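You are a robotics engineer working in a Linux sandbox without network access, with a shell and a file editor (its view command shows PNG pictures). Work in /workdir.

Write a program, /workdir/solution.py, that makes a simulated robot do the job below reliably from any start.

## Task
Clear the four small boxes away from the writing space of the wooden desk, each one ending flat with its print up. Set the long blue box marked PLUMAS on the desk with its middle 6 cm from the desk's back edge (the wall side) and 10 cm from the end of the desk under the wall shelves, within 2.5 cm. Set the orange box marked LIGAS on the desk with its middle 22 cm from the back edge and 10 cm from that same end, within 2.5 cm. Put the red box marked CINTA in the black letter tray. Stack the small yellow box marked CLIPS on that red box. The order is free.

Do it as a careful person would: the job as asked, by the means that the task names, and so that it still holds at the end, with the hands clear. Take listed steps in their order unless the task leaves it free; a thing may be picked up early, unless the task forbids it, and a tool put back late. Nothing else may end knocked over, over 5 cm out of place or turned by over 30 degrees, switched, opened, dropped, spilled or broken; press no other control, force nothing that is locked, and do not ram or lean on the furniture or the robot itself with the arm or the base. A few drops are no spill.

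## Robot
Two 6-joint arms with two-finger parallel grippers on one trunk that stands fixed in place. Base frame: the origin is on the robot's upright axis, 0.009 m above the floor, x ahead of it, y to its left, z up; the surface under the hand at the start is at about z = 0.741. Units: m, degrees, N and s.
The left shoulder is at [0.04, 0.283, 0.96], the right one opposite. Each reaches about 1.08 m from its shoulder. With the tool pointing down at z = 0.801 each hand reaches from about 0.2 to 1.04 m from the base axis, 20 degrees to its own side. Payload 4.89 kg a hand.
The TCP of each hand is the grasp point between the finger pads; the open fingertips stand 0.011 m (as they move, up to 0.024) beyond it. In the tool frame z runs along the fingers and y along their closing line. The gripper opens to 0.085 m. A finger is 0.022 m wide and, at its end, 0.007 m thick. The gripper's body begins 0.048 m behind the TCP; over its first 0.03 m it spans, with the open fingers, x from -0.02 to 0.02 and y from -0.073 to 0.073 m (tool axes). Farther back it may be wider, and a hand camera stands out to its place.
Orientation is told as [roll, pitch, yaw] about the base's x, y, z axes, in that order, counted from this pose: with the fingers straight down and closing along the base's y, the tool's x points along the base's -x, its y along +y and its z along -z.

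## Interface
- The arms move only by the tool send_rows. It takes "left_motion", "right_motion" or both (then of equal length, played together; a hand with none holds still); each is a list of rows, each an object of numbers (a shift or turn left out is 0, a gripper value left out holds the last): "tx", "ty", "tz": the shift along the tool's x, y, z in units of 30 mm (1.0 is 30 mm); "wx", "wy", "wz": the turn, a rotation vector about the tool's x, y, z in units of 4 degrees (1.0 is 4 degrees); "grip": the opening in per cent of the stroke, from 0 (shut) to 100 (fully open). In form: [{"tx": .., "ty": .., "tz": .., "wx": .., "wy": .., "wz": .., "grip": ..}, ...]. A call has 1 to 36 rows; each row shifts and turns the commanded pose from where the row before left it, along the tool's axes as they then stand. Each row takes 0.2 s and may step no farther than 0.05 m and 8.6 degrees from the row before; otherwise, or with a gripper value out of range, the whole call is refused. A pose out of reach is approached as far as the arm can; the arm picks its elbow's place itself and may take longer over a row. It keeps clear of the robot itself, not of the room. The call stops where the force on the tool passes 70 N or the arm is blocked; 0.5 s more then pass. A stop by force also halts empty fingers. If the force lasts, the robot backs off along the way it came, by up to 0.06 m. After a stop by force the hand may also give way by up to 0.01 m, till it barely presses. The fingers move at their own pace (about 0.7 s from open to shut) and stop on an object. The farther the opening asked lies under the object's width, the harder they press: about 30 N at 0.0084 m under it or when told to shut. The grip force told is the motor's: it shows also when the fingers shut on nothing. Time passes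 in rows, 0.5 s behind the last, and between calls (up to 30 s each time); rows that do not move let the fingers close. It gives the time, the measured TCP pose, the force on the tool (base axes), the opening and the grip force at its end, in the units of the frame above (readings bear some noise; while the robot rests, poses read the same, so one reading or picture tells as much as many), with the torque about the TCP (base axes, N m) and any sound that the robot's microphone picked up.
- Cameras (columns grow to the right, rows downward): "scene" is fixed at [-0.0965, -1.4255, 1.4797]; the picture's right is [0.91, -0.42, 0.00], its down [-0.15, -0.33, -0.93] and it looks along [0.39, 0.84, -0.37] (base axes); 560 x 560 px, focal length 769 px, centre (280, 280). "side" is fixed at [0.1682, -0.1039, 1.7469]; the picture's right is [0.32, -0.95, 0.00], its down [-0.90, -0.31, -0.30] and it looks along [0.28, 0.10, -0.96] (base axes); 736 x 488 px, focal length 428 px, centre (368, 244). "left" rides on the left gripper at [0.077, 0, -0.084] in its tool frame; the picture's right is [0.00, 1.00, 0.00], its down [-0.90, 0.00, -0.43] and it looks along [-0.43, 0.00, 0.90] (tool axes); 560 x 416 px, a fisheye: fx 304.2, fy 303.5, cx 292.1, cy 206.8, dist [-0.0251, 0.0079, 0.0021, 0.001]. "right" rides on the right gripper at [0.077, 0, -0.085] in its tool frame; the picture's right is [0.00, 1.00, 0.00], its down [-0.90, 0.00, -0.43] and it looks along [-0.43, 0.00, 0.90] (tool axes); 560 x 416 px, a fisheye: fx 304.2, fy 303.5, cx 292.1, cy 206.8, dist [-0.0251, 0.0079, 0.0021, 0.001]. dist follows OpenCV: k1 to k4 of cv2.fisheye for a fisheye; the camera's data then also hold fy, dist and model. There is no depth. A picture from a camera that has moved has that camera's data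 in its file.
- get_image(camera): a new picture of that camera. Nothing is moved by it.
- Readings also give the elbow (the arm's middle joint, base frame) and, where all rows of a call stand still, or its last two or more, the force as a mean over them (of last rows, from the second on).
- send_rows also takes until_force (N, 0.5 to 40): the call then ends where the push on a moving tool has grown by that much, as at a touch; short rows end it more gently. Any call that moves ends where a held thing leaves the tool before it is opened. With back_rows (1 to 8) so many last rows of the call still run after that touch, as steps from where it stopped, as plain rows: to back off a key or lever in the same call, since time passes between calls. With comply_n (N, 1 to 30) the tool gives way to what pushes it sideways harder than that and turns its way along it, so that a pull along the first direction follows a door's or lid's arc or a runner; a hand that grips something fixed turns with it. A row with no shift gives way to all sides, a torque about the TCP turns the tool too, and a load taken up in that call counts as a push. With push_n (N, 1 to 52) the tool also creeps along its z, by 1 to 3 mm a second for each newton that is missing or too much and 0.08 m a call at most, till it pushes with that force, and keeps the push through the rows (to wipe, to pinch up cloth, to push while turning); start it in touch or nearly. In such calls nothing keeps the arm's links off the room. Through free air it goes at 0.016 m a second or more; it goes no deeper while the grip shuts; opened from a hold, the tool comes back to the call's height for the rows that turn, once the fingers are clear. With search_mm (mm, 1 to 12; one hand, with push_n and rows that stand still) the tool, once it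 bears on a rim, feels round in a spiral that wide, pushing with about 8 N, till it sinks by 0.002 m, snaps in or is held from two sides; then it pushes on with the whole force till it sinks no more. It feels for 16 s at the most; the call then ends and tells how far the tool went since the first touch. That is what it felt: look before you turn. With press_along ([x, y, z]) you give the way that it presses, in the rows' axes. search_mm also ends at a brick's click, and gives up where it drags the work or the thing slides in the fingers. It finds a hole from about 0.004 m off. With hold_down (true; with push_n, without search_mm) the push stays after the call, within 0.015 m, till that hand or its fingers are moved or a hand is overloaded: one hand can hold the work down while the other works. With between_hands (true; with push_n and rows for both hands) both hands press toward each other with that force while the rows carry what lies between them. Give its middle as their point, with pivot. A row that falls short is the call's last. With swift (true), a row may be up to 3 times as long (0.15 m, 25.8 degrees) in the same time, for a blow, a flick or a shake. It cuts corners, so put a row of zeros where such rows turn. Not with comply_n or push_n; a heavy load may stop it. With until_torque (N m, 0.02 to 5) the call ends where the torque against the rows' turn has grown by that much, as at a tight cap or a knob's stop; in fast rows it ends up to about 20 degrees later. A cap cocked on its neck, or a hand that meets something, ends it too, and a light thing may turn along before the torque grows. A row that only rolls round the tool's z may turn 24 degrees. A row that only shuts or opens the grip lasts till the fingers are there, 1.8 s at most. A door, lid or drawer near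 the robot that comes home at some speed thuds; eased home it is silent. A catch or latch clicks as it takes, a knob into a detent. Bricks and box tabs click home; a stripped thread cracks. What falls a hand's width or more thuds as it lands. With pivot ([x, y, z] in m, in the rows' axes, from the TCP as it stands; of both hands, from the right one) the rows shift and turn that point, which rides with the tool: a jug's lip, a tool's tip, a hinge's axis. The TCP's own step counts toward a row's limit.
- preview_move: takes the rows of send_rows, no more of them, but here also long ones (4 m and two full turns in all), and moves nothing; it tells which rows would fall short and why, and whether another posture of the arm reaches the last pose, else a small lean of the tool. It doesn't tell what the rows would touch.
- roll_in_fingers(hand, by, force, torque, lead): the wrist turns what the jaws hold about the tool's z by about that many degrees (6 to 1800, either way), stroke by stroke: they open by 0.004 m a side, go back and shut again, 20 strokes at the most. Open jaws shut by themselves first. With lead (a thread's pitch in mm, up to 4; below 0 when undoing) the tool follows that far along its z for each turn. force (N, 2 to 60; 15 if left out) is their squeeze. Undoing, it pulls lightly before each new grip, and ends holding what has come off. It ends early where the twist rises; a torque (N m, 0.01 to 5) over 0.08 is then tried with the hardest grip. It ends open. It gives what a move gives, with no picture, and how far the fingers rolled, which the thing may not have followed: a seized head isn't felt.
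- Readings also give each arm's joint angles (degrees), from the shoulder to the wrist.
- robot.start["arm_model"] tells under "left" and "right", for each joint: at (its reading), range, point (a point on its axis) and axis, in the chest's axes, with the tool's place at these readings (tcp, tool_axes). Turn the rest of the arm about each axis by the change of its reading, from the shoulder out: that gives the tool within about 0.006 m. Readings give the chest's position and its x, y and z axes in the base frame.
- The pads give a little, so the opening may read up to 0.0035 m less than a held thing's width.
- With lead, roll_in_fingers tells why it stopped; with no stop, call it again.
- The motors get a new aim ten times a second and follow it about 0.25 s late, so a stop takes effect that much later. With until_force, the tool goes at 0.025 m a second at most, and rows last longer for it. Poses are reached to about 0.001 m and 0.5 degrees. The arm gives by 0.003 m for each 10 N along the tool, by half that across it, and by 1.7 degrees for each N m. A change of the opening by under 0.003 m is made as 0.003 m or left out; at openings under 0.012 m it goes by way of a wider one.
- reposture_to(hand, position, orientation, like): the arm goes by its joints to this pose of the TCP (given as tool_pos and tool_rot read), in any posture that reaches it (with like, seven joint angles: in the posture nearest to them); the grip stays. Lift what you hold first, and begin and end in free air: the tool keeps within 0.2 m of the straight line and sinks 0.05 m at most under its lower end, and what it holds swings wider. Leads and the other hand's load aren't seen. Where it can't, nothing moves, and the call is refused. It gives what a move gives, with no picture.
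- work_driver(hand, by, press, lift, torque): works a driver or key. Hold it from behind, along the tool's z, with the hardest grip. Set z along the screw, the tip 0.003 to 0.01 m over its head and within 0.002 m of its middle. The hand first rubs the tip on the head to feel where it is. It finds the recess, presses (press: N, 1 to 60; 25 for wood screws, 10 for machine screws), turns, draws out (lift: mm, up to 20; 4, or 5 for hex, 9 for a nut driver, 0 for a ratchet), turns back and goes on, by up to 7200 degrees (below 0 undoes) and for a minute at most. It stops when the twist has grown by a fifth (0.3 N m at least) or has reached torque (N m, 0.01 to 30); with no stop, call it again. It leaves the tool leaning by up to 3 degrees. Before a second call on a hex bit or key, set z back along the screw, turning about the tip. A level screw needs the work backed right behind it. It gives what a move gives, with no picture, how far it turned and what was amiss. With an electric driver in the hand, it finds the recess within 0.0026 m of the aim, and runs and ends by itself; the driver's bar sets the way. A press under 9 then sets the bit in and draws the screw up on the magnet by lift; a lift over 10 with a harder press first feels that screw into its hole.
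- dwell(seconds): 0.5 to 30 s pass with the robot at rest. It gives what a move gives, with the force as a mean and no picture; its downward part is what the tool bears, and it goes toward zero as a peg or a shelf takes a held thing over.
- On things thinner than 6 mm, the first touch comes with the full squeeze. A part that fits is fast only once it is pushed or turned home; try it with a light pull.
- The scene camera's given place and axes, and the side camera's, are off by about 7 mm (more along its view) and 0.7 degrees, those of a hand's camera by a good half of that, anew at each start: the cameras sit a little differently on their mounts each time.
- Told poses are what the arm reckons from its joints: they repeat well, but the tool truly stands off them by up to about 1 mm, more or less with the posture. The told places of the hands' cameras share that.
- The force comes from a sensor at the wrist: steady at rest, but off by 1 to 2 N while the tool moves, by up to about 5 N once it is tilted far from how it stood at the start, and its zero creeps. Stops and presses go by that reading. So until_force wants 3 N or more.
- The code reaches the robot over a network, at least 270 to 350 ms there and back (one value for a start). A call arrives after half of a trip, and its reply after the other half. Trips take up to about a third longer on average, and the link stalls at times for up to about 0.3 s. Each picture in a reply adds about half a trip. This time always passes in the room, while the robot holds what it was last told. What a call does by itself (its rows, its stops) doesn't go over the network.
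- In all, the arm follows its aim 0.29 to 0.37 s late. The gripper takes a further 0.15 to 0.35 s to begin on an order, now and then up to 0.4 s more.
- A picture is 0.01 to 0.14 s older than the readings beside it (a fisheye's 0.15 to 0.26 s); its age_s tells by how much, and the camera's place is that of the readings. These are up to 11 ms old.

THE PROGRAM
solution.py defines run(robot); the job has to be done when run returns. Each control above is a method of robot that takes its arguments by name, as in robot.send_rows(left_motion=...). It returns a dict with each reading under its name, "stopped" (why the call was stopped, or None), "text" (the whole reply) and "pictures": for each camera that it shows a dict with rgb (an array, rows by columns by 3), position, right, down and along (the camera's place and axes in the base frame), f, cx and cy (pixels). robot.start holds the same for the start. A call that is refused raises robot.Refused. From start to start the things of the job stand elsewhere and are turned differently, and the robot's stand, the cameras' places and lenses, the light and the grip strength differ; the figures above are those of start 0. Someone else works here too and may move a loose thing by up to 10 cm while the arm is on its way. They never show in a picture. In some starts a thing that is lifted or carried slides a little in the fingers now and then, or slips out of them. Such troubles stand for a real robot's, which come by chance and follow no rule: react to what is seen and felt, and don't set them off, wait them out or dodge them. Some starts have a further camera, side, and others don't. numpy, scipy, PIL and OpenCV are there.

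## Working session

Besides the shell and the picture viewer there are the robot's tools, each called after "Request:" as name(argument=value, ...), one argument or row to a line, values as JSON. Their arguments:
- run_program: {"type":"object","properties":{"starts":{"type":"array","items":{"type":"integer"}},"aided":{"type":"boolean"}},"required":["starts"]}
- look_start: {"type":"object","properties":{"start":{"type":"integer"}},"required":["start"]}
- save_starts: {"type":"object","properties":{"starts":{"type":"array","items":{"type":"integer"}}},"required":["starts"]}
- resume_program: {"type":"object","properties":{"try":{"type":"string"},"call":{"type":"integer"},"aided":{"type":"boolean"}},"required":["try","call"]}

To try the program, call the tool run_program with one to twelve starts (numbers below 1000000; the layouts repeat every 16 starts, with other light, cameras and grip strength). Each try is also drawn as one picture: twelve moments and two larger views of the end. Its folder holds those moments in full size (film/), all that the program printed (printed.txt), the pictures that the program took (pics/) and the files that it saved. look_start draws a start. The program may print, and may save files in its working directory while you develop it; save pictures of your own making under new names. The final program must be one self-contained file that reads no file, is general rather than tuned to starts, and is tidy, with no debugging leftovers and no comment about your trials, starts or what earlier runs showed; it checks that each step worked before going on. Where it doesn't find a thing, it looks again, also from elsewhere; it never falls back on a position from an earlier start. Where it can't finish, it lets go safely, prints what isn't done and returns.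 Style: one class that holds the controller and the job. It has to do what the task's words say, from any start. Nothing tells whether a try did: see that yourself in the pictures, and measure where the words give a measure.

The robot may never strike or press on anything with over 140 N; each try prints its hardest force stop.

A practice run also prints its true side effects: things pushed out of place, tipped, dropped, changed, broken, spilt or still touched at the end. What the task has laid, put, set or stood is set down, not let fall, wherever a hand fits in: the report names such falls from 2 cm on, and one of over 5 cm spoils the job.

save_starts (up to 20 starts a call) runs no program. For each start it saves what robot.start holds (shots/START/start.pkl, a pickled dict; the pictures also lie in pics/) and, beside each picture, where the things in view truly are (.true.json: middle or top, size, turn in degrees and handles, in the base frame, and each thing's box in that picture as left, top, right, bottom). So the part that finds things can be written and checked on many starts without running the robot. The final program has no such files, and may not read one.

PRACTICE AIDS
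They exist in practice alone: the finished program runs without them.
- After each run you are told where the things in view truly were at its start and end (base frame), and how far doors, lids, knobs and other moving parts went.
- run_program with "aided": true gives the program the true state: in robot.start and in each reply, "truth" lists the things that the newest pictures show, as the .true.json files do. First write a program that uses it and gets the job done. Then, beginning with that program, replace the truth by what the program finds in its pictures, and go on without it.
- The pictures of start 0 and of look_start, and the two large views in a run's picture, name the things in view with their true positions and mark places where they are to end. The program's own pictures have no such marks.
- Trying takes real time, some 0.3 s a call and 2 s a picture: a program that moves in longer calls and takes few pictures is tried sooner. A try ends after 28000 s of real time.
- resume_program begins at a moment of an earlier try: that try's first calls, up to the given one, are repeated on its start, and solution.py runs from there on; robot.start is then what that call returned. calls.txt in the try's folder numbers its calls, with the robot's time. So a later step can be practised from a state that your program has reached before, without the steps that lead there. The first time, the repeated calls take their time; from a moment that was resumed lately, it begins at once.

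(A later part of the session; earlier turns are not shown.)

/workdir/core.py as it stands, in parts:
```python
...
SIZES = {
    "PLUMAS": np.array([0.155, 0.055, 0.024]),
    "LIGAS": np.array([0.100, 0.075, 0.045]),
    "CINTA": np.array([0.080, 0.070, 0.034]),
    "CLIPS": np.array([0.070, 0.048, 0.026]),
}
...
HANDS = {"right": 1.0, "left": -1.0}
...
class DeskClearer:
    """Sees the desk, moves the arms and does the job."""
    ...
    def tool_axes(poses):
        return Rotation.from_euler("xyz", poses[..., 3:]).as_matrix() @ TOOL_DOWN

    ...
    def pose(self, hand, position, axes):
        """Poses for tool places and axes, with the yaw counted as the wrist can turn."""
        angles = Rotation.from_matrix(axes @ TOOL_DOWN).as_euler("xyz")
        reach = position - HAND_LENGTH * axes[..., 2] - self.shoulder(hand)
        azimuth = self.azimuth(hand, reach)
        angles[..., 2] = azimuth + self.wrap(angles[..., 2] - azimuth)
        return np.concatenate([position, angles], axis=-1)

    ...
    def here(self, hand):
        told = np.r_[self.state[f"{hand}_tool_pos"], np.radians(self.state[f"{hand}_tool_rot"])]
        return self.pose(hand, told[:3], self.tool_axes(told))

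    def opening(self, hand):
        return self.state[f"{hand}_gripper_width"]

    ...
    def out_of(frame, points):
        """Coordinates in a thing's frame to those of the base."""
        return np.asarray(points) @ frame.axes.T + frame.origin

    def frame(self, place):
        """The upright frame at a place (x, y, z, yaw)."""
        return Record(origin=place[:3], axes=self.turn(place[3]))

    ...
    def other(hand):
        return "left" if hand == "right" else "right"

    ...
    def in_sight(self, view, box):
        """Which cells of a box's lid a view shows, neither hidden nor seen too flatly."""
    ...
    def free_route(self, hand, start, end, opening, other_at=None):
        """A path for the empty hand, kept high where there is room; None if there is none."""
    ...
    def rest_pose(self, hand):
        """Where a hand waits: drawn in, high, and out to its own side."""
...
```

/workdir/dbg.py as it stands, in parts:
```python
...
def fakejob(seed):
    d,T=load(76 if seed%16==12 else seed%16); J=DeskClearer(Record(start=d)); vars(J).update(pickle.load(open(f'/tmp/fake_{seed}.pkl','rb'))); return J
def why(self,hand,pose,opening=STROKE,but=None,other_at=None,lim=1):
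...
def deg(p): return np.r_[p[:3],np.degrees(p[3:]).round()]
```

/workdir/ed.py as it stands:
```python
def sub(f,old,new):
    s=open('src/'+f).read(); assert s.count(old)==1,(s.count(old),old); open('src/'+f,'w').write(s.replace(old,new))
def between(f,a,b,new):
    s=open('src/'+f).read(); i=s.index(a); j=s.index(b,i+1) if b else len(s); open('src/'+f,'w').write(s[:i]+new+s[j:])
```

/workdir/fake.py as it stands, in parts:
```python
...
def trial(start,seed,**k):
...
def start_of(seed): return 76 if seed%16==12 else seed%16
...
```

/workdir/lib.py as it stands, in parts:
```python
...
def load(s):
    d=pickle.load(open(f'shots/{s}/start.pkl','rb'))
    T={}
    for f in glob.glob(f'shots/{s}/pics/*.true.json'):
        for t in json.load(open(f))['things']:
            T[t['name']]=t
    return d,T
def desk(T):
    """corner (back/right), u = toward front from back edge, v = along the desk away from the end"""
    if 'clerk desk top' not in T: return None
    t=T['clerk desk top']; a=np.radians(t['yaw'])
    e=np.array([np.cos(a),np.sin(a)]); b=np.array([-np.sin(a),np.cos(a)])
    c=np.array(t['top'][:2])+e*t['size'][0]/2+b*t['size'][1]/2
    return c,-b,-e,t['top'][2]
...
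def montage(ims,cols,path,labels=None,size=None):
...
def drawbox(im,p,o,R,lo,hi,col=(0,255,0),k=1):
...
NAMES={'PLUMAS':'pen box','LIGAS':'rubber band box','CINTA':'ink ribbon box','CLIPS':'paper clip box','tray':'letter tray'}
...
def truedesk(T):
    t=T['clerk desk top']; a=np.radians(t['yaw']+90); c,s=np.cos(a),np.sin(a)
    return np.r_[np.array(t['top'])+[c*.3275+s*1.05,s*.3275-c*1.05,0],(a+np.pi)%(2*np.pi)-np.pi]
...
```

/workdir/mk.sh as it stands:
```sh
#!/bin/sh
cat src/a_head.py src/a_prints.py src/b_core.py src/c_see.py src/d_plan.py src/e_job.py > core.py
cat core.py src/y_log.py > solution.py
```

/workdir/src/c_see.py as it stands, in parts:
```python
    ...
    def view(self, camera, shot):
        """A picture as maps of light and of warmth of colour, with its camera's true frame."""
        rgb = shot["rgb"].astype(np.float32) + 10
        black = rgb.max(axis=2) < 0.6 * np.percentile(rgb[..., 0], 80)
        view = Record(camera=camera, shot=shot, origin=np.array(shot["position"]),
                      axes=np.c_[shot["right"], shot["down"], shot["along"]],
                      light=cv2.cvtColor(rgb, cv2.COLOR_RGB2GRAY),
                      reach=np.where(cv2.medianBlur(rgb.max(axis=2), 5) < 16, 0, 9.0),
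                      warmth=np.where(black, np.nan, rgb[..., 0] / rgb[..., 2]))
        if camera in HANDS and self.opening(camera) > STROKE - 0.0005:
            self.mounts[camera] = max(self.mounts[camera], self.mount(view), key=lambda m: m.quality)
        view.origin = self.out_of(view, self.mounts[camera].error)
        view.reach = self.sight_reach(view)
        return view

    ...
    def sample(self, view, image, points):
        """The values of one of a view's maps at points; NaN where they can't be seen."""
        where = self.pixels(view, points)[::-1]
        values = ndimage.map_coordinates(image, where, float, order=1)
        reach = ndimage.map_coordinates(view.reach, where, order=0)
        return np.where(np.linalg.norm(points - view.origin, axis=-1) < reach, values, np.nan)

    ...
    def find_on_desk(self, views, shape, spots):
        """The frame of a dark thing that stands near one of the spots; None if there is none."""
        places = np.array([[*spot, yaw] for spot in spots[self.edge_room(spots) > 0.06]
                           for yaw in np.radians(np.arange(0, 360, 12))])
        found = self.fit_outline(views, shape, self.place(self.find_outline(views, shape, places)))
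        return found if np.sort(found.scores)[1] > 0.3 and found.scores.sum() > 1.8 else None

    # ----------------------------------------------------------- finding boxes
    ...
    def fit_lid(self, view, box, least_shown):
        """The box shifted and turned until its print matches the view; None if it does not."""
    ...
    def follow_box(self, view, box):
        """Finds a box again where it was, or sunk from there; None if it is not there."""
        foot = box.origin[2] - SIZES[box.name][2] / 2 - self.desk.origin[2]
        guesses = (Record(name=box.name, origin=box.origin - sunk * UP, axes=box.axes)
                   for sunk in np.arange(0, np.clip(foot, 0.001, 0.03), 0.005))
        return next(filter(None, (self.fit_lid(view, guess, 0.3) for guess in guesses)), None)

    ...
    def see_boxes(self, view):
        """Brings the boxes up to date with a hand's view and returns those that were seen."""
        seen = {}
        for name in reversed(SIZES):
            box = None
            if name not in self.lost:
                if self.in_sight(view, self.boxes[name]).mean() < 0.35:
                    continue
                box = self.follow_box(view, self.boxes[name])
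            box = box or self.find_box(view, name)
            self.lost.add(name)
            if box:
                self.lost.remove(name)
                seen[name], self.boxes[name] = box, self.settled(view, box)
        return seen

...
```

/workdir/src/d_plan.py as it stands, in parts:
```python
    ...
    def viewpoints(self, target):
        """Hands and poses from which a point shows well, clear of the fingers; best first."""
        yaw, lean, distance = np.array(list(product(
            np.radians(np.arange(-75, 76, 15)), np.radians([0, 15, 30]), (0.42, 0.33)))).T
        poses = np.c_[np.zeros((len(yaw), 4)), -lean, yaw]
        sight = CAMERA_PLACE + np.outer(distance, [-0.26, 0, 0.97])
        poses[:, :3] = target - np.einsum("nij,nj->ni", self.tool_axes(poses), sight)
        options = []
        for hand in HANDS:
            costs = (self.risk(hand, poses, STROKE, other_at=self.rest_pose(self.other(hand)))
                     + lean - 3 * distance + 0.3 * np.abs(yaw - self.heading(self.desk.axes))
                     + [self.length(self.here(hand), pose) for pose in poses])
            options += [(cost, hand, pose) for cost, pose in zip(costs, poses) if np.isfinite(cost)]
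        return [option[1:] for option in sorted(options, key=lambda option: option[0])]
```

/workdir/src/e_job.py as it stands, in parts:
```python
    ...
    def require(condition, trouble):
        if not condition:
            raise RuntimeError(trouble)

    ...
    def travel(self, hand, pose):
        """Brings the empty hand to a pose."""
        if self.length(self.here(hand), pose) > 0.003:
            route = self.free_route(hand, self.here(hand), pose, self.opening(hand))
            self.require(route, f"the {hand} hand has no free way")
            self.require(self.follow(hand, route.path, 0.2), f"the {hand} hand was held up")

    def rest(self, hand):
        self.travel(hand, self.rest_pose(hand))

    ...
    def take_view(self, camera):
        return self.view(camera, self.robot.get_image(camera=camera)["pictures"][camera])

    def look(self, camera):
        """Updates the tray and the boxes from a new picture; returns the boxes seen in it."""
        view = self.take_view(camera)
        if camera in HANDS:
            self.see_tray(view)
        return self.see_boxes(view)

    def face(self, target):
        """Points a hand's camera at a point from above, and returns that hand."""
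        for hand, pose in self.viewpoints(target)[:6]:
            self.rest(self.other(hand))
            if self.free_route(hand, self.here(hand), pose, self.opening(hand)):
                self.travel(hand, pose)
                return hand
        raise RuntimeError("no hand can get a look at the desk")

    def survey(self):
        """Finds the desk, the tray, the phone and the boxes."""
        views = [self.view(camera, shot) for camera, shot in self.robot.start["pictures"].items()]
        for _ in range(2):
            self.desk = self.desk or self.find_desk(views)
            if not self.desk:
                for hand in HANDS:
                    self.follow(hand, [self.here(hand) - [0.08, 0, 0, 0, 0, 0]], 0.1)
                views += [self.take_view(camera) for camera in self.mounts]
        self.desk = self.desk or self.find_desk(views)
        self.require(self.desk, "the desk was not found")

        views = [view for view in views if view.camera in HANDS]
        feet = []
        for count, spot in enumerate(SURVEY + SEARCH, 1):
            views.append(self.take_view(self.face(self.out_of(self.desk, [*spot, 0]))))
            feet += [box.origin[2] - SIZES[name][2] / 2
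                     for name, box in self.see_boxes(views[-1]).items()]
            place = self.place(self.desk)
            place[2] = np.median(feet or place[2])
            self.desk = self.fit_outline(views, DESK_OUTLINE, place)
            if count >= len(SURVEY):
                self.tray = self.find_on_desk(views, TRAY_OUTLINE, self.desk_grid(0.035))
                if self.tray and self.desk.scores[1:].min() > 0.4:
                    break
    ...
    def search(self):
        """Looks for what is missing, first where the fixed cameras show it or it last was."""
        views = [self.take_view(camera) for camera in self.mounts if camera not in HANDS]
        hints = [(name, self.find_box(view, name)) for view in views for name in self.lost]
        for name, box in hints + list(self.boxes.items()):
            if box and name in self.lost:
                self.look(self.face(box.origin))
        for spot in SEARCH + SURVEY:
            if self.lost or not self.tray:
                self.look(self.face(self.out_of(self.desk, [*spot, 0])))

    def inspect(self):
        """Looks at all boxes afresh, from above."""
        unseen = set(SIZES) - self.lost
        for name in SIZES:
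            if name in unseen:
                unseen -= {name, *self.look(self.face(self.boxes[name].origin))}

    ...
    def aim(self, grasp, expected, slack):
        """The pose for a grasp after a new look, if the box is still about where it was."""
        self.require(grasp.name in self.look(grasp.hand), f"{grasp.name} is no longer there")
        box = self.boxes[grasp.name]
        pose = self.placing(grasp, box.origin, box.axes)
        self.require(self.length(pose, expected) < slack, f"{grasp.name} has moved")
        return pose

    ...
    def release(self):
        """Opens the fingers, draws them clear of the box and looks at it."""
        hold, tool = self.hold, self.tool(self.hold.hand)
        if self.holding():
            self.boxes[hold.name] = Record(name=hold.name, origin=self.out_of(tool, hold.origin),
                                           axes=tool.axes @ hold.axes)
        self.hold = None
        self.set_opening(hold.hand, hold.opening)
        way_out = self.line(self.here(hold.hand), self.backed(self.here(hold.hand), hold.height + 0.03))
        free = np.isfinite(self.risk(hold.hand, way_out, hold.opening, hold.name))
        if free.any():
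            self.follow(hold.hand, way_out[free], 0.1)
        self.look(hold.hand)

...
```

View /workdir/pics/m.png

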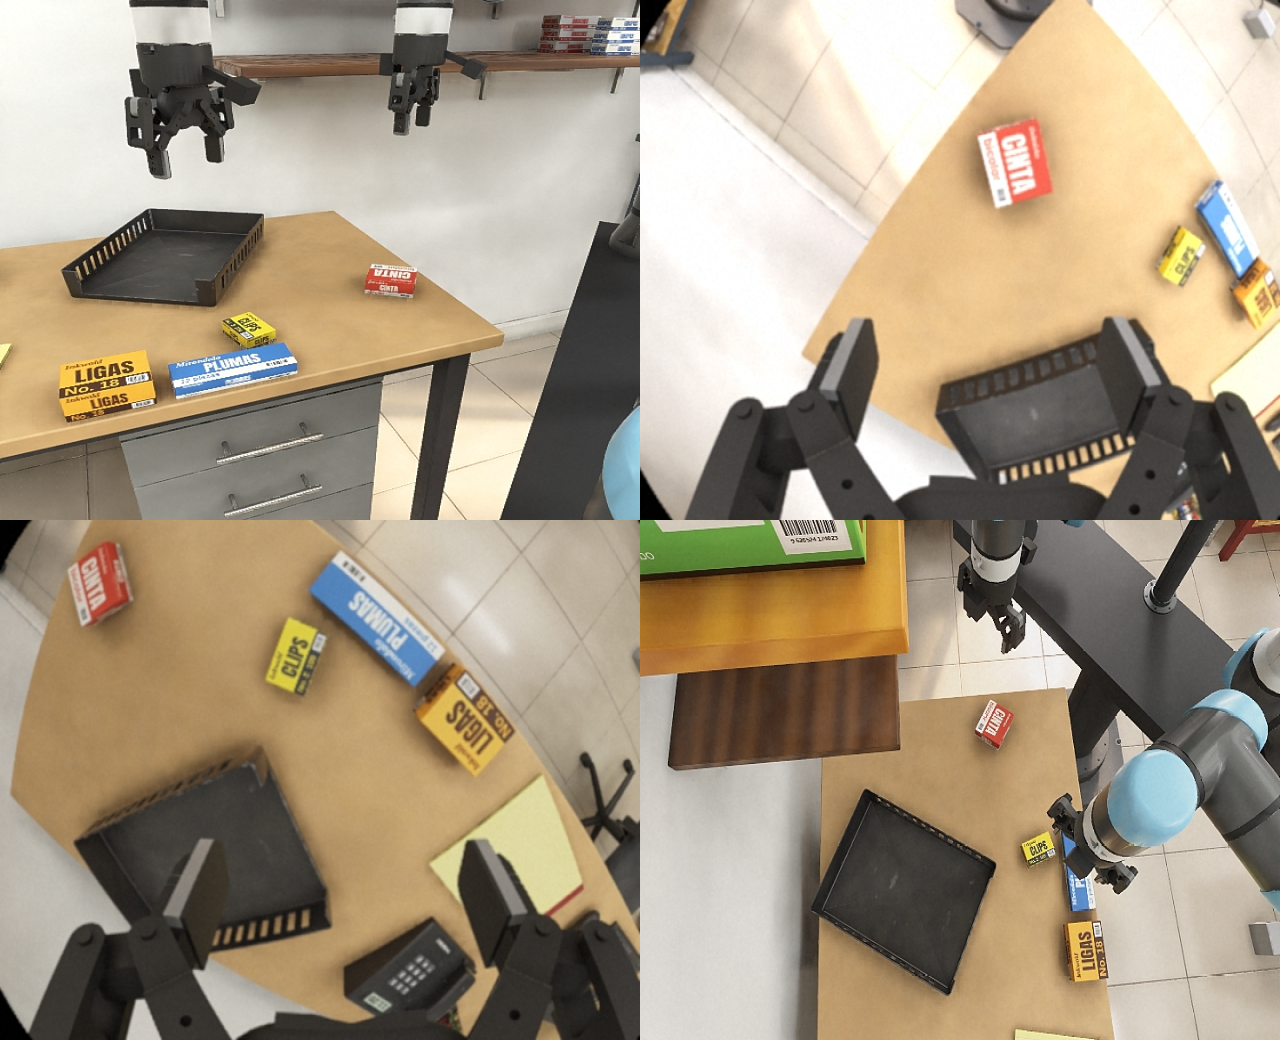

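```bash
cd /workdir && python - <<'E'
from dbg import *
J=fakejob(12)
b=J.boxes['CINTA']; print(b.axes, J.failed_poses)
for hand in HANDS:
  for yaw in (15,195):
   for lean in (0,-15,-30):
    for z in (0,.08):
        p=J.pose(hand,b.origin+[0,0,z+.005],J.tool_axes(np.r_[0,0,0,0,np.radians(lean),np.radians(yaw)]))
        print(hand,deg(p),why(J,hand,p,.08,'CINTA',J.rest_pose(J.other(hand))))
E
python - <<'E'
import sys; sys.path.insert(0,'/workdir')
from lib import *
np.set_printoptions(precision=2,suppress=True,linewidth=200)
for s in range(80):
    d,T=load(s); print(s,(truedesk(T)*[1,1,1,57.3])[[0,1,3]] if 'clerk desk top' in T else None,len([n for n in NAMES.values() if n in T]),end=' | ' if s%4<3 else '\n')
E
```

```text
[[ 0.965 -0.263  0.   ]
 [ 0.263  0.965  0.   ]
 [ 0.     0.     1.   ]] []
right [ 0.447 -0.108  0.772  0.     0.    15.   ] {'phone-ball37': -3.3, 'phone-finger': 0.0}
right [ 0.447 -0.108  0.852  0.     0.    15.   ] {'phone-finger': 0.0}
right [  0.447  -0.108   0.772  -0.    -15.     15.   ] {'phone-ball37': -3.6, 'phone-finger': 0.0}
right [  0.447  -0.108   0.852  -0.    -15.     15.   ] {'phone-finger': 0.0}
right [  0.447  -0.108   0.772   0.    -30.     15.   ] {'phone-ball37': -3.7, 'phone-finger': 0.0}
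right [  0.447  -0.108   0.852   0.    -30.     15.   ] {'phone-finger': 0.0}
right [  0.447  -0.108   0.772   0.      0.    195.   ] {'room': 0.0, 'phone-ball37': -3.3, 'phone-finger': 0.0}
right [  0.447  -0.108   0.852   0.      0.    195.   ] {'room': 0.0, 'phone-finger': 0.0}
right [  0.447  -0.108   0.772   0.    -15.    195.   ] {'room': -0.2, 'phone-ball37': -2.7, 'phone-finger': 0.0}
right [  0.447  -0.108   0.852   0.    -15.    195.   ] {'room': -0.2, 'phone-finger': 0.0}
right [  0.447  -0.108   0.772   0.    -30.    195.   ] {'room': -0.5, 'phone-ball37': -1.8, 'phone-finger': 0.0}
right [  0.447  -0.108   0.852   0.    -30.    195.   ] {'room': -0.5, 'shelves-ball24': 0.2, 'phone-finger': 0.0}
left [ 0.447 -0.108  0.772  0.     0.    15.   ] {'phone-ball37': -3.3, 'phone-finger': 0.0}
left [ 0.447 -0.108  0.852  0.     0.    15.   ] {'phone-finger': 0.0}
left [  0.447  -0.108   0.772  -0.    -15.     15.   ] {'phone-ball37': -3.6, 'phone-finger': 0.0}
left [  0.447  -0.108   0.852  -0.    -15.     15.   ] {'phone-finger': 0.0}
left [  0.447  -0.108   0.772   0.    -30.     15.   ] {'phone-ball37': -3.7, 'phone-finger': 0.0}
left [  0.447  -0.108   0.852   0.    -30.     15.   ] {'phone-finger': 0.0}
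left [   0.447   -0.108    0.772    0.       0.    -165.   ] {'phone-ball37': -3.3, 'phone-finger': 0.0}
left [   0.447   -0.108    0.852    0.       0.    -165.   ] {'phone-finger': 0.0}
left [   0.447   -0.108    0.772    0.     -15.    -165.   ] {'phone-ball37': -2.7, 'phone-finger': 0.0}
left [   0.447   -0.108    0.852    0.     -15.    -165.   ] {'phone-finger': 0.0}
left [   0.447   -0.108    0.772    0.     -30.    -165.   ] {'phone-ball37': -1.8, 'phone-finger': 0.0}
left [   0.447   -0.108    0.852    0.     -30.    -165.   ] {'phone-finger': 0.0}
0 [ 0.89 -0.32 -4.  ] 5 | 1 [ 0.98 -0.28  1.  ] 5 | 2 [ 0.98 -0.33 -6.  ] 5 | 3 [ 0.85 -0.24 -4.  ] 5
4 [ 0.96 -0.31 -1.  ] 5 | 5 [ 0.83 -0.36 -3.  ] 5 | 6 [ 0.94 -0.26 -3.  ] 5 | 7 [ 0.99 -0.12  5.  ] 5
8 [ 1.02 -0.26 -3.  ] 5 | 9 [ 1.05 -0.27  1.  ] 5 | 10 [ 0.98 -0.31 -4.  ] 5 | 11 [ 0.95 -0.27 -1.  ] 5
12 None 5 | 13 [ 1.01 -0.11  5.  ] 5 | 14 [ 0.88 -0.38 -7.  ] 5 | 15 [ 0.96 -0.28 -4.  ] 5
16 [ 0.99 -0.28 -4.  ] 5 | 17 [ 0.98 -0.28  1.  ] 5 | 18 [ 0.98 -0.33 -6.  ] 5 | 19 [ 0.95 -0.3  -4.  ] 5
20 [ 0.96 -0.31 -1.  ] 5 | 21 [ 0.98 -0.26 -3.  ] 5 | 22 [ 1.04 -0.37 -3.  ] 5 | 23 [ 0.99 -0.12  5.  ] 5
24 [ 0.92 -0.26 -3.  ] 5 | 25 [ 1.05 -0.27  1.  ] 5 | 26 [ 0.92 -0.36 -4.  ] 5 | 27 [ 0.95 -0.27 -1.  ] 5
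28 [ 0.97 -0.14  5.  ] 5 | 29 [ 1.01 -0.11  5.  ] 5 | 30 [ 0.93 -0.39 -7.  ] 5 | 31 [ 0.9  -0.33 -4.  ] 5
32 [ 0.89 -0.32 -4.  ] 5 | 33 [ 0.98 -0.28  1.  ] 5 | 34 [ 0.98 -0.33 -6.  ] 5 | 35 [ 0.95 -0.3  -4.  ] 5
36 [ 0.96 -0.31 -1.  ] 5 | 37 [ 0.83 -0.36 -3.  ] 5 | 38 [ 1.04 -0.37 -3.  ] 5 | 39 [ 0.99 -0.12  5.  ] 5
40 [ 1.02 -0.26 -3.  ] 5 | 41 [ 1.05 -0.27  1.  ] 5 | 42 [ 0.92 -0.36 -4.  ] 5 | 43 [ 0.95 -0.27 -1.  ] 5
44 [ 0.98 -0.19  5.  ] 5 | 45 [ 1.01 -0.11  5.  ] 5 | 46 [ 0.93 -0.39 -7.  ] 5 | 47 [ 0.96 -0.28 -4.  ] 5
48 [ 0.89 -0.32 -4.  ] 5 | 49 [ 0.98 -0.28  1.  ] 5 | 50 [ 0.98 -0.33 -6.  ] 5 | 51 [ 0.95 -0.3  -4.  ] 5
52 [ 0.96 -0.31 -1.  ] 5 | 53 [ 0.83 -0.36 -3.  ] 5 | 54 [ 1.04 -0.37 -3.  ] 5 | 55 [ 0.95 -0.18  5.  ] 5
56 [ 1.02 -0.26 -3.  ] 5 | 57 [ 1.05 -0.27  1.  ] 5 | 58 [ 0.98 -0.31 -4.  ] 5 | 59 [ 0.95 -0.27 -1.  ] 5
60 [ 0.97 -0.14  5.  ] 5 | 61 [ 1.01 -0.11  5.  ] 5 | 62 [ 0.88 -0.38 -7.  ] 5 | 63 [ 0.96 -0.28 -4.  ] 5
64 [ 0.99 -0.28 -4.  ] 5 | 65 [ 0.92 -0.23  1.  ] 5 | 66 [ 0.98 -0.33 -6.  ] 5 | 67 [ 0.95 -0.3  -4.  ] 5
68 [ 0.96 -0.31 -1.  ] 5 | 69 [ 0.83 -0.36 -3.  ] 5 | 70 [ 0.94 -0.26 -3.  ] 5 | 71 [ 0.99 -0.12  5.  ] 5
72 [ 0.92 -0.26 -3.  ] 5 | 73 [ 1.05 -0.27  1.  ] 5 | 74 [ 0.92 -0.36 -4.  ] 5 | 75 [ 0.95 -0.27 -1.  ] 5
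76 [  0.73  -0.46 -40.  ] 5 | 77 [ 1.01 -0.11  5.  ] 5 | 78 [ 0.93 -0.39 -7.  ] 5 | 79 [ 0.9  -0.33 -4.  ] 5
```

```bash
cd /workdir && python - <<'E'
from ed import *
sub('c_see.py','''                      warmth=np.where(black, np.nan, rgb[..., 0] / rgb[..., 2]))''','''                      black=np.float32(black),
                      warmth=np.where(black, np.nan, rgb[..., 0] / rgb[..., 2]))''')
sub('c_see.py','''        """The frame of a dark thing that stands near one of the spots; None if there is none."""''','''        """The frame of a black thing that stands near one of the spots; None if there is none."""''')
sub('c_see.py','''        return found if np.sort(found.scores)[1] > 0.3 and found.scores.sum() > 1.8 else None
''','''        inside = self.out_of(found, np.linspace(0, np.multiply(shape.edges, 0.8), 4))
        black = np.ma.masked_invalid([self.sample(view, view.black, inside) for view in views])
        clear = np.sort(found.scores)[1] > 0.3 and found.scores.sum() > 1.8
        return found if clear and black.mean() > 0.4 else None
''')
sub('d_plan.py','''np.radians([0, 15, 30]), (0.42, 0.33)))).T''','''np.radians([0, 15, 30, 45]), (0.42, 0.33)))).T''')
E
sed -i 's/^def start_of(seed).*/def start_of(seed): return 76 if seed%80==12 else seed%80/' fake.py
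sed -i 's/76 if seed%16==12 else seed%16/76 if seed%80==12 else seed%80/' dbg.py
./mk.sh; python - <<'E'
from dbg import *
import fake
out=[]
for s in range(80):
    if s==12: continue
    d,T=load(s); J=DeskClearer(Record(start=d)); J.desk=J.frame(truedesk(T)); z=J.desk.origin[2]; t=T['letter tray']; J.tray=J.frame(np.r_[t['centre'][:2],z,np.radians(t['yaw'])])
    out.append(min(len(J.viewpoints(J.out_of(J.desk,[*g,0.012]))) for g in [(-.06,.1),(-.08,.12)]))
print(out)
E
```

```text
[28, 30, 27, 30, 30, 28, 28, 31, 28, 27, 29, 29, 30, 27, 29, 29, 30, 27, 29, 30, 29, 24, 31, 30, 27, 29, 29, 31, 30, 25, 28, 28, 30, 27, 29, 30, 28, 24, 31, 28, 27, 29, 29, 31, 30, 25, 29, 28, 30, 27, 29, 30, 28, 24, 31, 28, 27, 29, 29, 31, 30, 27, 29, 29, 31, 27, 29, 30, 28, 28, 31, 30, 27, 29, 29, 21, 30, 25, 28]
```

```bash
cd /workdir && python - <<'E'
from ed import *
between('e_job.py','    def face(self, target):','    def survey(self):','''    def face(self, target):
        """Points a hand's camera at a point from above; returns that hand, or None if none can."""
        for hand, pose in self.viewpoints(target)[:6]:
            self.rest(self.other(hand))
            if self.free_route(hand, self.here(hand), pose, self.opening(hand)):
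                self.travel(hand, pose)
                return hand
        return None

    def look_at(self, target):
        hand = self.face(target)
        return self.look(hand) if hand else {}

''')
sub('e_job.py','''            views.append(self.take_view(self.face(self.out_of(self.desk, [*spot, 0]))))
''','''            hand = self.face(self.out_of(self.desk, [*spot, 0]))
            if not hand:
                continue
            views.append(self.take_view(hand))
''')
sub('e_job.py','self.look(self.face(box.origin))','self.look_at(box.origin)')
sub('e_job.py','self.look(self.face(self.out_of(self.desk, [*spot, 0])))','self.look_at(self.out_of(self.desk, [*spot, 0]))')
sub('e_job.py','self.look(self.face(self.boxes[name].origin))','self.look_at(self.boxes[name].origin)')
sub('e_job.py','hold.height + 0.03))','hold.height + 0.004))')
E
./mk.sh;  (python fake.py "[4,12,16,17,18,19,20,21]" > o1.txt 2>&1 &  python fake.py "[9,22,23,24,25,26,27,28]" > o2.txt 2>&1; wait); cut -c1-400 o1.txt o2.txt
```

```text
4 4 ok 111 35s slide CINTA, moved CLIPS, slip CLIPS 58, slide CLIPS | CLIPS has moved. CLIPS slipped out of the fingers. CLIPS is no longer there.  
76 12 ok 127 47s moved CINTA, moved PLUMAS, slip CLIPS 21, moved LIGAS, slip PLUMAS 18 | CINTA is no longer there. CLIPS slipped out of the fingers. LIGAS is no longer there. LIGAS is no longer there. PLUMAS slipped out of the fingers.  
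16 16 ok 87 27s slide PLUMAS, moved CINTA | CINTA has moved. LIGAS is no longer there.  
17 17 ok 86 42s moved CLIPS, slide CLIPS, slide PLUMAS, moved LIGAS | CLIPS has moved. LIGAS has moved. LIGAS is no longer there.  
18 18 ok 86 28s moved CINTA, slide CINTA, slide LIGAS | CINTA has moved.  
19 19 ok 96 33s moved CINTA, slide PLUMAS, moved CLIPS | CINTA is no longer there. CLIPS has moved. LIGAS is no longer there.  
20 20 ok 110 33s slide CINTA, moved PLUMAS, moved CLIPS, moved LIGAS | PLUMAS is no longer there. CLIPS is no longer there. LIGAS has moved. LIGAS is no longer there.  
21 21 ok 75 25s slide PLUMAS, moved CLIPS | CLIPS has moved.  
9 9 ok 92 31s moved LIGAS, slip LIGAS 17 | LIGAS is no longer there. LIGAS slipped out of the fingers.  
22 22 ok 90 29s slide CLIPS, moved LIGAS, slide LIGAS | LIGAS has moved. LIGAS is no longer there.  
23 23 ok 94 38s moved CINTA, slip CINTA 89 | CINTA has moved. CINTA slipped out of the fingers.  
24 24 ok 81 31s slide CLIPS, moved PLUMAS | PLUMAS is no longer there.  
25 25 ok 100 35s moved CINTA, slide CINTA, slide CLIPS, moved PLUMAS, slide PLUMAS, moved LIGAS | CINTA has moved. the fingers touched something at PLUMAS. LIGAS is no longer there.  
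26 26 ok 112 31s slide PLUMAS, moved LIGAS, slide LIGAS, slip CINTA 89, slide CLIPS | LIGAS has moved. LIGAS is no longer there. CINTA slipped out of the fingers.  
27 27 ok 126 40s moved CINTA, moved LIGAS, slip LIGAS 18, slide LIGAS | CINTA is no longer there. LIGAS is no longer there. LIGAS is no longer there. LIGAS slipped out of the fingers.  
28 28 ok 125 43s slip CINTA 18, slip CINTA 89, moved CLIPS, slip CLIPS 33 | CINTA slipped out of the fingers. CINTA slipped out of the fingers. CLIPS is no longer there. CLIPS slipped out of the fingers.  
```

```bash
cd /workdir && cat > t15.py <<'E'
from dbg import *
import fake,sys
ims=[];info=[]
old=DeskClearer.aim; oldtv=DeskClearer.take_view
def tv(self,c):
    global V
    V=oldtv(self,c); return V
def aim(self,g,e,slack):
    b=self.boxes[g.name]
    try: return old(self,g,e,slack)
    except RuntimeError as x:
        if 'no longer' in str(x):
            im=V.shot['rgb'].copy(); im[V.reach<1]//=2; drawbox(im,V.shot,b.origin,b.axes,-SIZES[g.name]/2,SIZES[g.name]/2); ims.append(im); info.append(f'{slack} {self.in_sight(V,b).mean():.2f} {g.name in self.lost} {deg(self.here(g.hand))[3:]}')
        raise
DeskClearer.aim=aim; DeskClearer.take_view=tv
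for s in eval(sys.argv[1]): fake.trial(fake.start_of(s),s)
montage(ims,3,'pics/m.png',info,size=(420,312))
E
python t15.py "[16,19,28,17,20,4]"
```

```text
16 16 ok 87 26s slide PLUMAS, moved CINTA | CINTA has moved. LIGAS is no longer there.  
19 19 ok 96 31s moved CINTA, slide PLUMAS, moved CLIPS | CINTA is no longer there. CLIPS has moved. LIGAS is no longer there.  
28 28 ok 125 42s slip CINTA 18, slip CINTA 89, moved CLIPS, slip CLIPS 33 | CINTA slipped out of the fingers. CINTA slipped out of the fingers. CLIPS is no longer there. CLIPS slipped out of the fingers.  
17 17 ok 86 37s moved CLIPS, slide CLIPS, slide PLUMAS, moved LIGAS | CLIPS has moved. LIGAS has moved. LIGAS is no longer there.  
20 20 ok 110 32s slide CINTA, moved PLUMAS, moved CLIPS, moved LIGAS | PLUMAS is no longer there. CLIPS is no longer there. LIGAS has moved. LIGAS is no longer there.  
4 4 ok 111 34s slide CINTA, moved CLIPS, slip CLIPS 58, slide CLIPS | CLIPS has moved. CLIPS slipped out of the fingers. CLIPS is no longer there.  
```

View /workdir/pics/m.png

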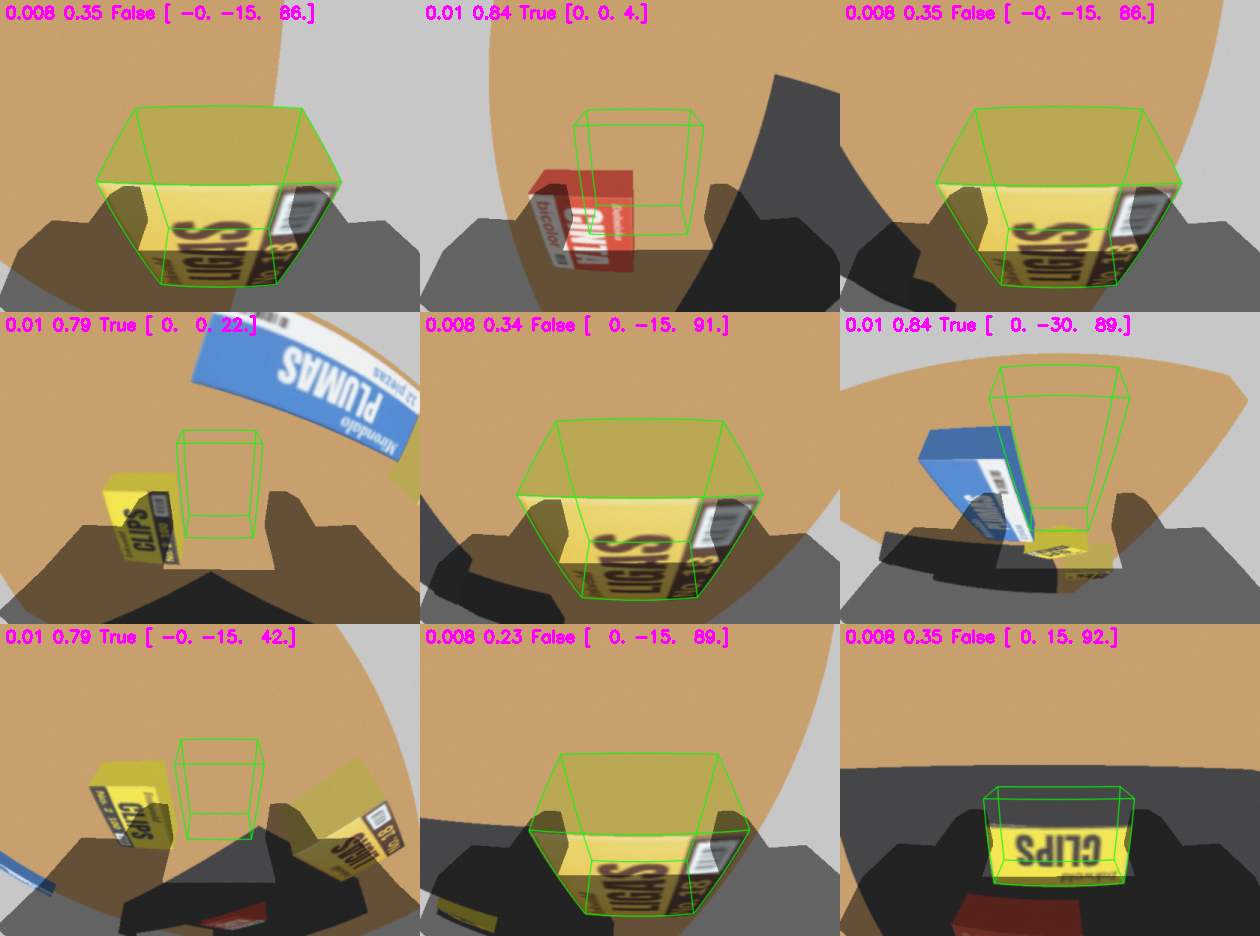

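```bash
cd /workdir && python - <<'E'
from ed import *
sub('c_see.py','''                if self.in_sight(view, self.boxes[name]).mean() < 0.35:
                    continue
                box = self.follow_box(view, self.boxes[name])
''','''                box = self.follow_box(view, self.boxes[name])
                if not box and self.in_sight(view, self.boxes[name]).mean() < 0.4:
                    continue
''')
sub('c_see.py','''        return next(filter(None, (self.fit_lid(view, guess, 0.3) for guess in guesses)), None)''','''        least_shown = 0.2 if np.linalg.norm(box.origin - view.origin) < 0.18 else 0.35
        return next(filter(None, (self.fit_lid(view, guess, least_shown) for guess in guesses)), None)''')
sub('e_job.py','''        self.require(grasp.name in self.look(grasp.hand), f"{grasp.name} is no longer there")
''','''        self.look(grasp.hand)
        self.require(grasp.name not in self.lost, f"{grasp.name} is no longer there")
''')
E
./mk.sh;  (python fake.py "[4,16]" > o1.txt 2>&1 &  python fake.py "[19,20]" > o2.txt 2>&1; wait); cut -c1-400 o1.txt o2.txt
```

```text
4 4 ok 100 30s slide CINTA, moved CLIPS, slip CLIPS 58, slip LIGAS 18 | CLIPS has moved. CLIPS slipped out of the fingers. LIGAS slipped out of the fingers.  
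16 16 ok 77 24s slide PLUMAS, moved CINTA | CINTA has moved.  
19 19 ok 86 29s moved CINTA, slide PLUMAS, moved CLIPS | CINTA is no longer there. CLIPS has moved.  
20 20 ok 100 29s slide CINTA, moved PLUMAS, moved CLIPS, moved LIGAS | PLUMAS is no longer there. CLIPS is no longer there. LIGAS has moved.  
```

Request:
run_program(
  starts=[4,6,7,8,9,76],
  aided=true,
)

```text
start 4: the program ran to its end; ended at 233 s after 120 calls; force stops 0; side effects: none; picture: runs/010_start4/film.png
truly, at the start (base frame, m): pen box middle [0.423, -0.234, 0.77], turned -91.0 degrees; clerk desk top top [0.648, 0.742, 0.758], turned -91.0 degrees; rubber band box middle [0.382, 0.037, 0.781], turned -91.0 degrees; ink ribbon box middle [0.587, -0.191, 0.775], turned 178.0 degrees; letter tray middle [0.614, 0.122, 0.791], turned 92.0 degrees; paper clip box middle [0.431, -0.071, 0.771], turned 42.0 degrees; desk phone nine key middle [0.635, 0.392, 0.802], slid to -0.0 (shut 0.0, open 0.002); desk phone zero key middle [0.62, 0.415, 0.796], slid to -0.0 (shut 0.0, open 0.002); desk phone middle [0.669, 0.441, 0.801], turned -101.0 degrees
truly, at the end (base frame, m): pen box middle [0.898, -0.213, 0.77], turned -92.0 degrees; clerk desk top top [0.648, 0.742, 0.758], turned -91.0 degrees; rubber band box middle [0.737, -0.211, 0.781], turned -91.0 degrees; ink ribbon box middle [0.612, 0.125, 0.779], turned -179.0 degrees; letter tray middle [0.614, 0.122, 0.791], turned 92.0 degrees; paper clip box middle [0.614, 0.125, 0.809], turned 1.0 degrees; notepad middle [0.409, 0.446, 0.762], turned -11.0 degrees; handset middle [0.674, 0.505, 0.824], turned -101.0 degrees; desk phone zero key middle [0.62, 0.415, 0.796], slid to -0.0 (shut 0.0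, open 0.002); desk phone nine key middle [0.635, 0.392, 0.802], slid to -0.0 (shut 0.0, open 0.002); computer mouse middle [0.442, 0.795, 0.777], turned -99.0 degrees; pencil middle [0.724, 0.656, 0.848], turned -29.0 degrees; pen middle [0.727, 0.625, 0.833], turned 29.0 degrees; desk phone middle [0.669, 0.441, 0.801], turned -101.0 degrees; pen middle [0.751, 0.612, 0.833], turned 91.0 degrees; marker pen middle [0.754, 0.656, 0.83], turned 16.0 degrees
truly, parts that move: desk phone nine key slides from 0 (shut) to 2 (open) mm: -0 at the start, -0 to -0 on the way, -0 at the end; desk phone zero key slides from 0 (shut) to 2 (open) mm: -0 at the start, -0 to -0 on the way, -0 at the end; top desk pedestal drawer slides from 0 (shut) to 405 (open) mm: 0 at the start, 0 to 0 on the way, 0 at the end
56 Trouble: CLIPS has moved.
120 All four boxes are in their places.
121 cpu 30

start 6: the program ran to its end; ended at 242 s after 121 calls; force stops 0; side effects: none; picture: runs/010_start6/film.png
truly, at the start (base frame, m): pen box middle [0.349, -0.077, 0.759], turned -93.0 degrees; clerk desk top top [0.672, 0.805, 0.747], turned -93.0 degrees; rubber band box middle [0.348, 0.255, 0.77], turned -93.0 degrees; ink ribbon box middle [0.528, -0.062, 0.764], turned -98.0 degrees; letter tray middle [0.653, 0.161, 0.78], turned -101.0 degrees; paper clip box middle [0.393, 0.075, 0.76], turned -3.0 degrees; desk phone nine key middle [0.649, 0.455, 0.791], slid to -0.0 (shut 0.0, open 0.002); desk phone zero key middle [0.634, 0.479, 0.785], slid to -0.0 (shut 0.0, open 0.002); desk phone middle [0.683, 0.504, 0.79], turned -103.0 degrees; notepad middle [0.424, 0.517, 0.751], turned -13.0 degrees
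truly, at the end (base frame, m): pen box middle [0.889, -0.153, 0.759], turned -93.0 degrees; clerk desk top top [0.672, 0.805, 0.747], turned -93.0 degrees; rubber band box middle [0.729, -0.147, 0.77], turned -93.0 degrees; ink ribbon box middle [0.652, 0.158, 0.768], turned -101.0 degrees; letter tray middle [0.653, 0.161, 0.78], turned -101.0 degrees; paper clip box middle [0.651, 0.159, 0.798], turned 79.0 degrees; notepad middle [0.424, 0.517, 0.751], turned -13.0 degrees; desk phone zero key middle [0.634, 0.479, 0.785], slid to -0.0 (shut 0.0, open 0.002); desk phone nine key middle [0.649, 0.455, 0.791], slid to -0.0 (shut 0.0, open 0.002); handset middle [0.691, 0.567, 0.813], turned -103.0 degrees; desk phone middle [0.683, 0.504, 0.79], turned -103.0 degrees; pen middle [0.749, 0.685, 0.822], turned 27.0 degrees; pencil middle [0.747, 0.716, 0.837], turned -31.0 degrees; computer mouse middle [0.467, 0.865, 0.766], turned -101.0 degrees; pen middle [0.772, 0.671, 0.822], turned 89.0 degrees
truly, parts that move: desk phone nine key slides from 0 (shut) to 2 (open) mm: -0 at the start, -0 to -0 on the way, -0 at the end; desk phone zero key slides from 0 (shut) to 2 (open) mm: -0 at the start, -0 to -0 on the way, -0 at the end; top desk pedestal drawer slides from 0 (shut) to 405 (open) mm: 0 at the start, 0 to 0 on the way, 0 at the end; middle desk pedestal drawer slides from 0 (shut) to 405 (open) mm: 0 at the start, 0 to 0 on the way, 0 at the end
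16 Trouble: CINTA has moved.
18 Trouble: CINTA has moved.
68 Trouble: CLIPS slipped out of the fingers.
121 All four boxes are in their places.
122 cpu 40

start 7: the program ran to its end; ended at 191 s after 90 calls; force stops 0; side effects: none; picture: runs/010_start7/film.png
truly, at the start (base frame, m): pen box middle [0.498, 0.033, 0.77], turned -85.0 degrees; clerk desk top top [0.575, 0.896, 0.758], turned -85.0 degrees; rubber band box middle [0.346, 0.037, 0.78], turned -85.0 degrees; ink ribbon box middle [0.646, 0.027, 0.775], turned 106.0 degrees; letter tray middle [0.706, 0.223, 0.79], turned -85.0 degrees; paper clip box middle [0.521, -0.129, 0.771], turned -83.0 degrees; desk phone nine key middle [0.648, 0.519, 0.802], slid to -0.0 (shut 0.0, open 0.002); desk phone zero key middle [0.63, 0.541, 0.796], slid to -0.0 (shut 0.0, open 0.002); desk phone middle [0.675, 0.572, 0.801], turned -95.0 degrees; handset middle [0.674, 0.636, 0.824], turned -95.0 degrees; notepad middle [0.416, 0.549, 0.762], turned -5.0 degrees
truly, at the end (base frame, m): pen box middle [0.918, -0.027, 0.77], turned -85.0 degrees; clerk desk top top [0.575, 0.896, 0.758], turned -85.0 degrees; rubber band box middle [0.759, -0.04, 0.78], turned -85.0 degrees; ink ribbon box middle [0.704, 0.22, 0.779], turned 95.0 degrees; letter tray middle [0.706, 0.223, 0.791], turned -85.0 degrees; paper clip box middle [0.704, 0.219, 0.809], turned -85.0 degrees; notepad middle [0.416, 0.549, 0.762], turned -5.0 degrees; desk phone zero key middle [0.63, 0.541, 0.796], slid to -0.0 (shut 0.0, open 0.002); desk phone nine key middle [0.648, 0.519, 0.802], slid to -0.0 (shut 0.0, open 0.002); handset middle [0.674, 0.636, 0.824], turned -95.0 degrees; desk phone middle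 [0.675, 0.572, 0.801], turned -95.0 degrees; pen middle [0.715, 0.76, 0.833], turned 35.0 degrees; pencil middle [0.709, 0.791, 0.847], turned -23.0 degrees; pen middle [0.739, 0.75, 0.833], turned 97.0 degrees
truly, parts that move: desk phone nine key slides from 0 (shut) to 2 (open) mm: -0 at the start, -0 to -0 on the way, -0 at the end; desk phone zero key slides from 0 (shut) to 2 (open) mm: -0 at the start, -0 to -0 on the way, -0 at the end; top desk pedestal drawer slides from 0 (shut) to 405 (open) mm: 0 at the start, 0 to 0 on the way, 0 at the end; middle desk pedestal drawer slides from 0 (shut) to 405 (open) mm: 0 at the start, 0 to 0 on the way, 0 at the end
90 All four boxes are in their places.
91 cpu 28

start 8: the program ran to its end; ended at 204 s after 96 calls; force stops 0; side effects: none; picture: runs/010_start8/film.png
truly, at the start (base frame, m): pen box middle [0.523, 0.158, 0.765], turned -93.0 degrees; clerk desk top top [0.746, 0.805, 0.753], turned -93.0 degrees; rubber band box middle [0.443, 0.275, 0.775], turned -93.0 degrees; ink ribbon box middle [0.655, -0.11, 0.77], turned 178.0 degrees; letter tray middle [0.889, 0.155, 0.785], turned -155.0 degrees; paper clip box middle [0.619, 0.021, 0.766], turned 179.0 degrees
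truly, at the end (base frame, m): pen box middle [0.967, -0.154, 0.765], turned -100.0 degrees; clerk desk top top [0.746, 0.805, 0.753], turned -93.0 degrees; rubber band box middle [0.807, -0.146, 0.775], turned -93.0 degrees; ink ribbon box middle [0.892, 0.157, 0.774], turned -154.0 degrees; letter tray middle [0.889, 0.155, 0.785], turned -155.0 degrees; paper clip box middle [0.891, 0.157, 0.804], turned -154.0 degrees; notepad middle [0.546, 0.558, 0.757], turned -13.0 degrees; desk phone zero key middle [0.756, 0.521, 0.791], slid to -0.0 (shut 0.0, open 0.002); desk phone nine key middle [0.771, 0.497, 0.797], slid to -0.0 (shut 0.0, open 0.002)
truly, parts that move: desk phone zero key slides from 0 (shut) to 2 (open) mm: -0 at the start, -0 to -0 on the way, -0 at the end; desk phone nine key slides from 0 (shut) to 2 (open) mm: -0 at the start, -0 to -0 on the way, -0 at the end; top desk pedestal drawer slides from 0 (shut) to 405 (open) mm: 0 at the start, 0 to 0 on the way, 0 at the end; middle desk pedestal drawer slides from 0 (shut) to 405 (open) mm: 0 at the start, 0 to 0 on the way, 0 at the end
96 All four boxes are in their places.
97 cpu 28

start 9: the program ran to its end; ended at 195 s after 95 calls; force stops 0; side effects: none; picture: runs/010_start9/film.png
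truly, at the start (base frame, m): pen box middle [0.454, -0.091, 0.753], turned -89.0 degrees; clerk desk top top [0.707, 0.777, 0.741], turned -89.0 degrees; rubber band box middle [0.608, 0.143, 0.763], turned -89.0 degrees; ink ribbon box middle [0.576, 0.003, 0.758], turned -113.0 degrees; letter tray middle [0.88, 0.233, 0.773], turned 157.0 degrees; paper clip box middle [0.496, 0.175, 0.754], turned 126.0 degrees; desk phone nine key middle [0.752, 0.516, 0.785], slid to -0.0 (shut 0.0, open 0.002); desk phone zero key middle [0.736, 0.539, 0.779], slid to -0.0 (shut 0.0, open 0.002); desk phone middle [0.784, 0.566, 0.784], turned -99.0 degrees; handset middle [0.787, 0.63, 0.807], turned -99.0 degrees; notepad middle [0.524, 0.562, 0.745], turned -9.0 degrees
truly, at the end (base frame, m): pen box middle [0.992, -0.165, 0.753], turned -104.0 degrees; clerk desk top top [0.707, 0.777, 0.741], turned -89.0 degrees; rubber band box middle [0.832, -0.167, 0.763], turned -89.0 degrees; ink ribbon box middle [0.878, 0.23, 0.762], turned -113.0 degrees; letter tray middle [0.88, 0.233, 0.774], turned 157.0 degrees; paper clip box middle [0.878, 0.231, 0.792], turned 67.0 degrees; notepad middle [0.524, 0.562, 0.745], turned -9.0 degrees; computer mouse middle [0.499, 0.824, 0.76], turned -97.0 degrees; desk phone zero key middle [0.736, 0.539, 0.779], slid to -0.0 (shut 0.0, open 0.002); desk phone nine key middle [0.752, 0.516, 0.785], slid to -0.0 (shut 0.0, open 0.002); handset middle [0.787, 0.63, 0.807], turned -99.0 degrees
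truly, parts that move: desk phone nine key slides from 0 (shut) to 2 (open) mm: -0 at the start, -0 to -0 on the way, -0 at the end; desk phone zero key slides from 0 (shut) to 2 (open) mm: -0 at the start, -0 to -0 on the way, -0 at the end; top desk pedestal drawer slides from 0 (shut) to 405 (open) mm: 0 at the start, 0 to 0 on the way, 0 at the end; middle desk pedestal drawer slides from 0 (shut) to 405 (open) mm: 0 at the start, 0 to 0 on the way, 0 at the end
95 All four boxes are in their places.
96 cpu 27

start 76: the program ran to its end; ended at 207 s after 98 calls; force stops 0; side effects: none; picture: runs/010_start76/film.png
truly, at the start (base frame, m): pen box middle [0.519, 0.241, 0.763], turned -130.0 degrees; clerk desk top top [1.159, 0.556, 0.751], turned -130.0 degrees; rubber band box middle [0.623, 0.35, 0.773], turned -130.0 degrees; ink ribbon box middle [0.445, -0.108, 0.768], turned 16.0 degrees; letter tray middle [0.835, -0.014, 0.783], turned -159.0 degrees; paper clip box middle [0.559, 0.151, 0.764], turned 157.0 degrees
truly, at the end (base frame, m): pen box middle [0.762, -0.343, 0.763], turned -70.0 degrees; clerk desk top top [1.159, 0.556, 0.751], turned -130.0 degrees; rubber band box middle [0.638, -0.242, 0.773], turned -129.0 degrees; ink ribbon box middle [0.84, -0.019, 0.772], turned 21.0 degrees; letter tray middle [0.835, -0.014, 0.783], turned -159.0 degrees; paper clip box middle [0.838, -0.02, 0.802], turned -159.0 degrees; staple box middle [0.235, -0.822, 1.188], turned -129.0 degrees; staple box middle [0.236, -0.822, 1.218], turned -131.0 degrees
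truly, parts that move: desk phone nine key slides from 0 (shut) to 2 (open) mm: -0 at the start, -0 to -0 on the way, -0 at the end; desk phone zero key slides from 0 (shut) to 2 (open) mm: -0 at the start, -0 to -0 on the way, -0 at the end; top desk pedestal drawer slides from 0 (shut) to 405 (open) mm: 0 at the start, 0 to 0 on the way, 0 at the end; middle desk pedestal drawer slides from 0 (shut) to 405 (open) mm: 0 at the start, 0 to 0 on the way, 0 at the end
19 Trouble: CINTA is no longer there.
98 All four boxes are in their places.
99 cpu 30
```

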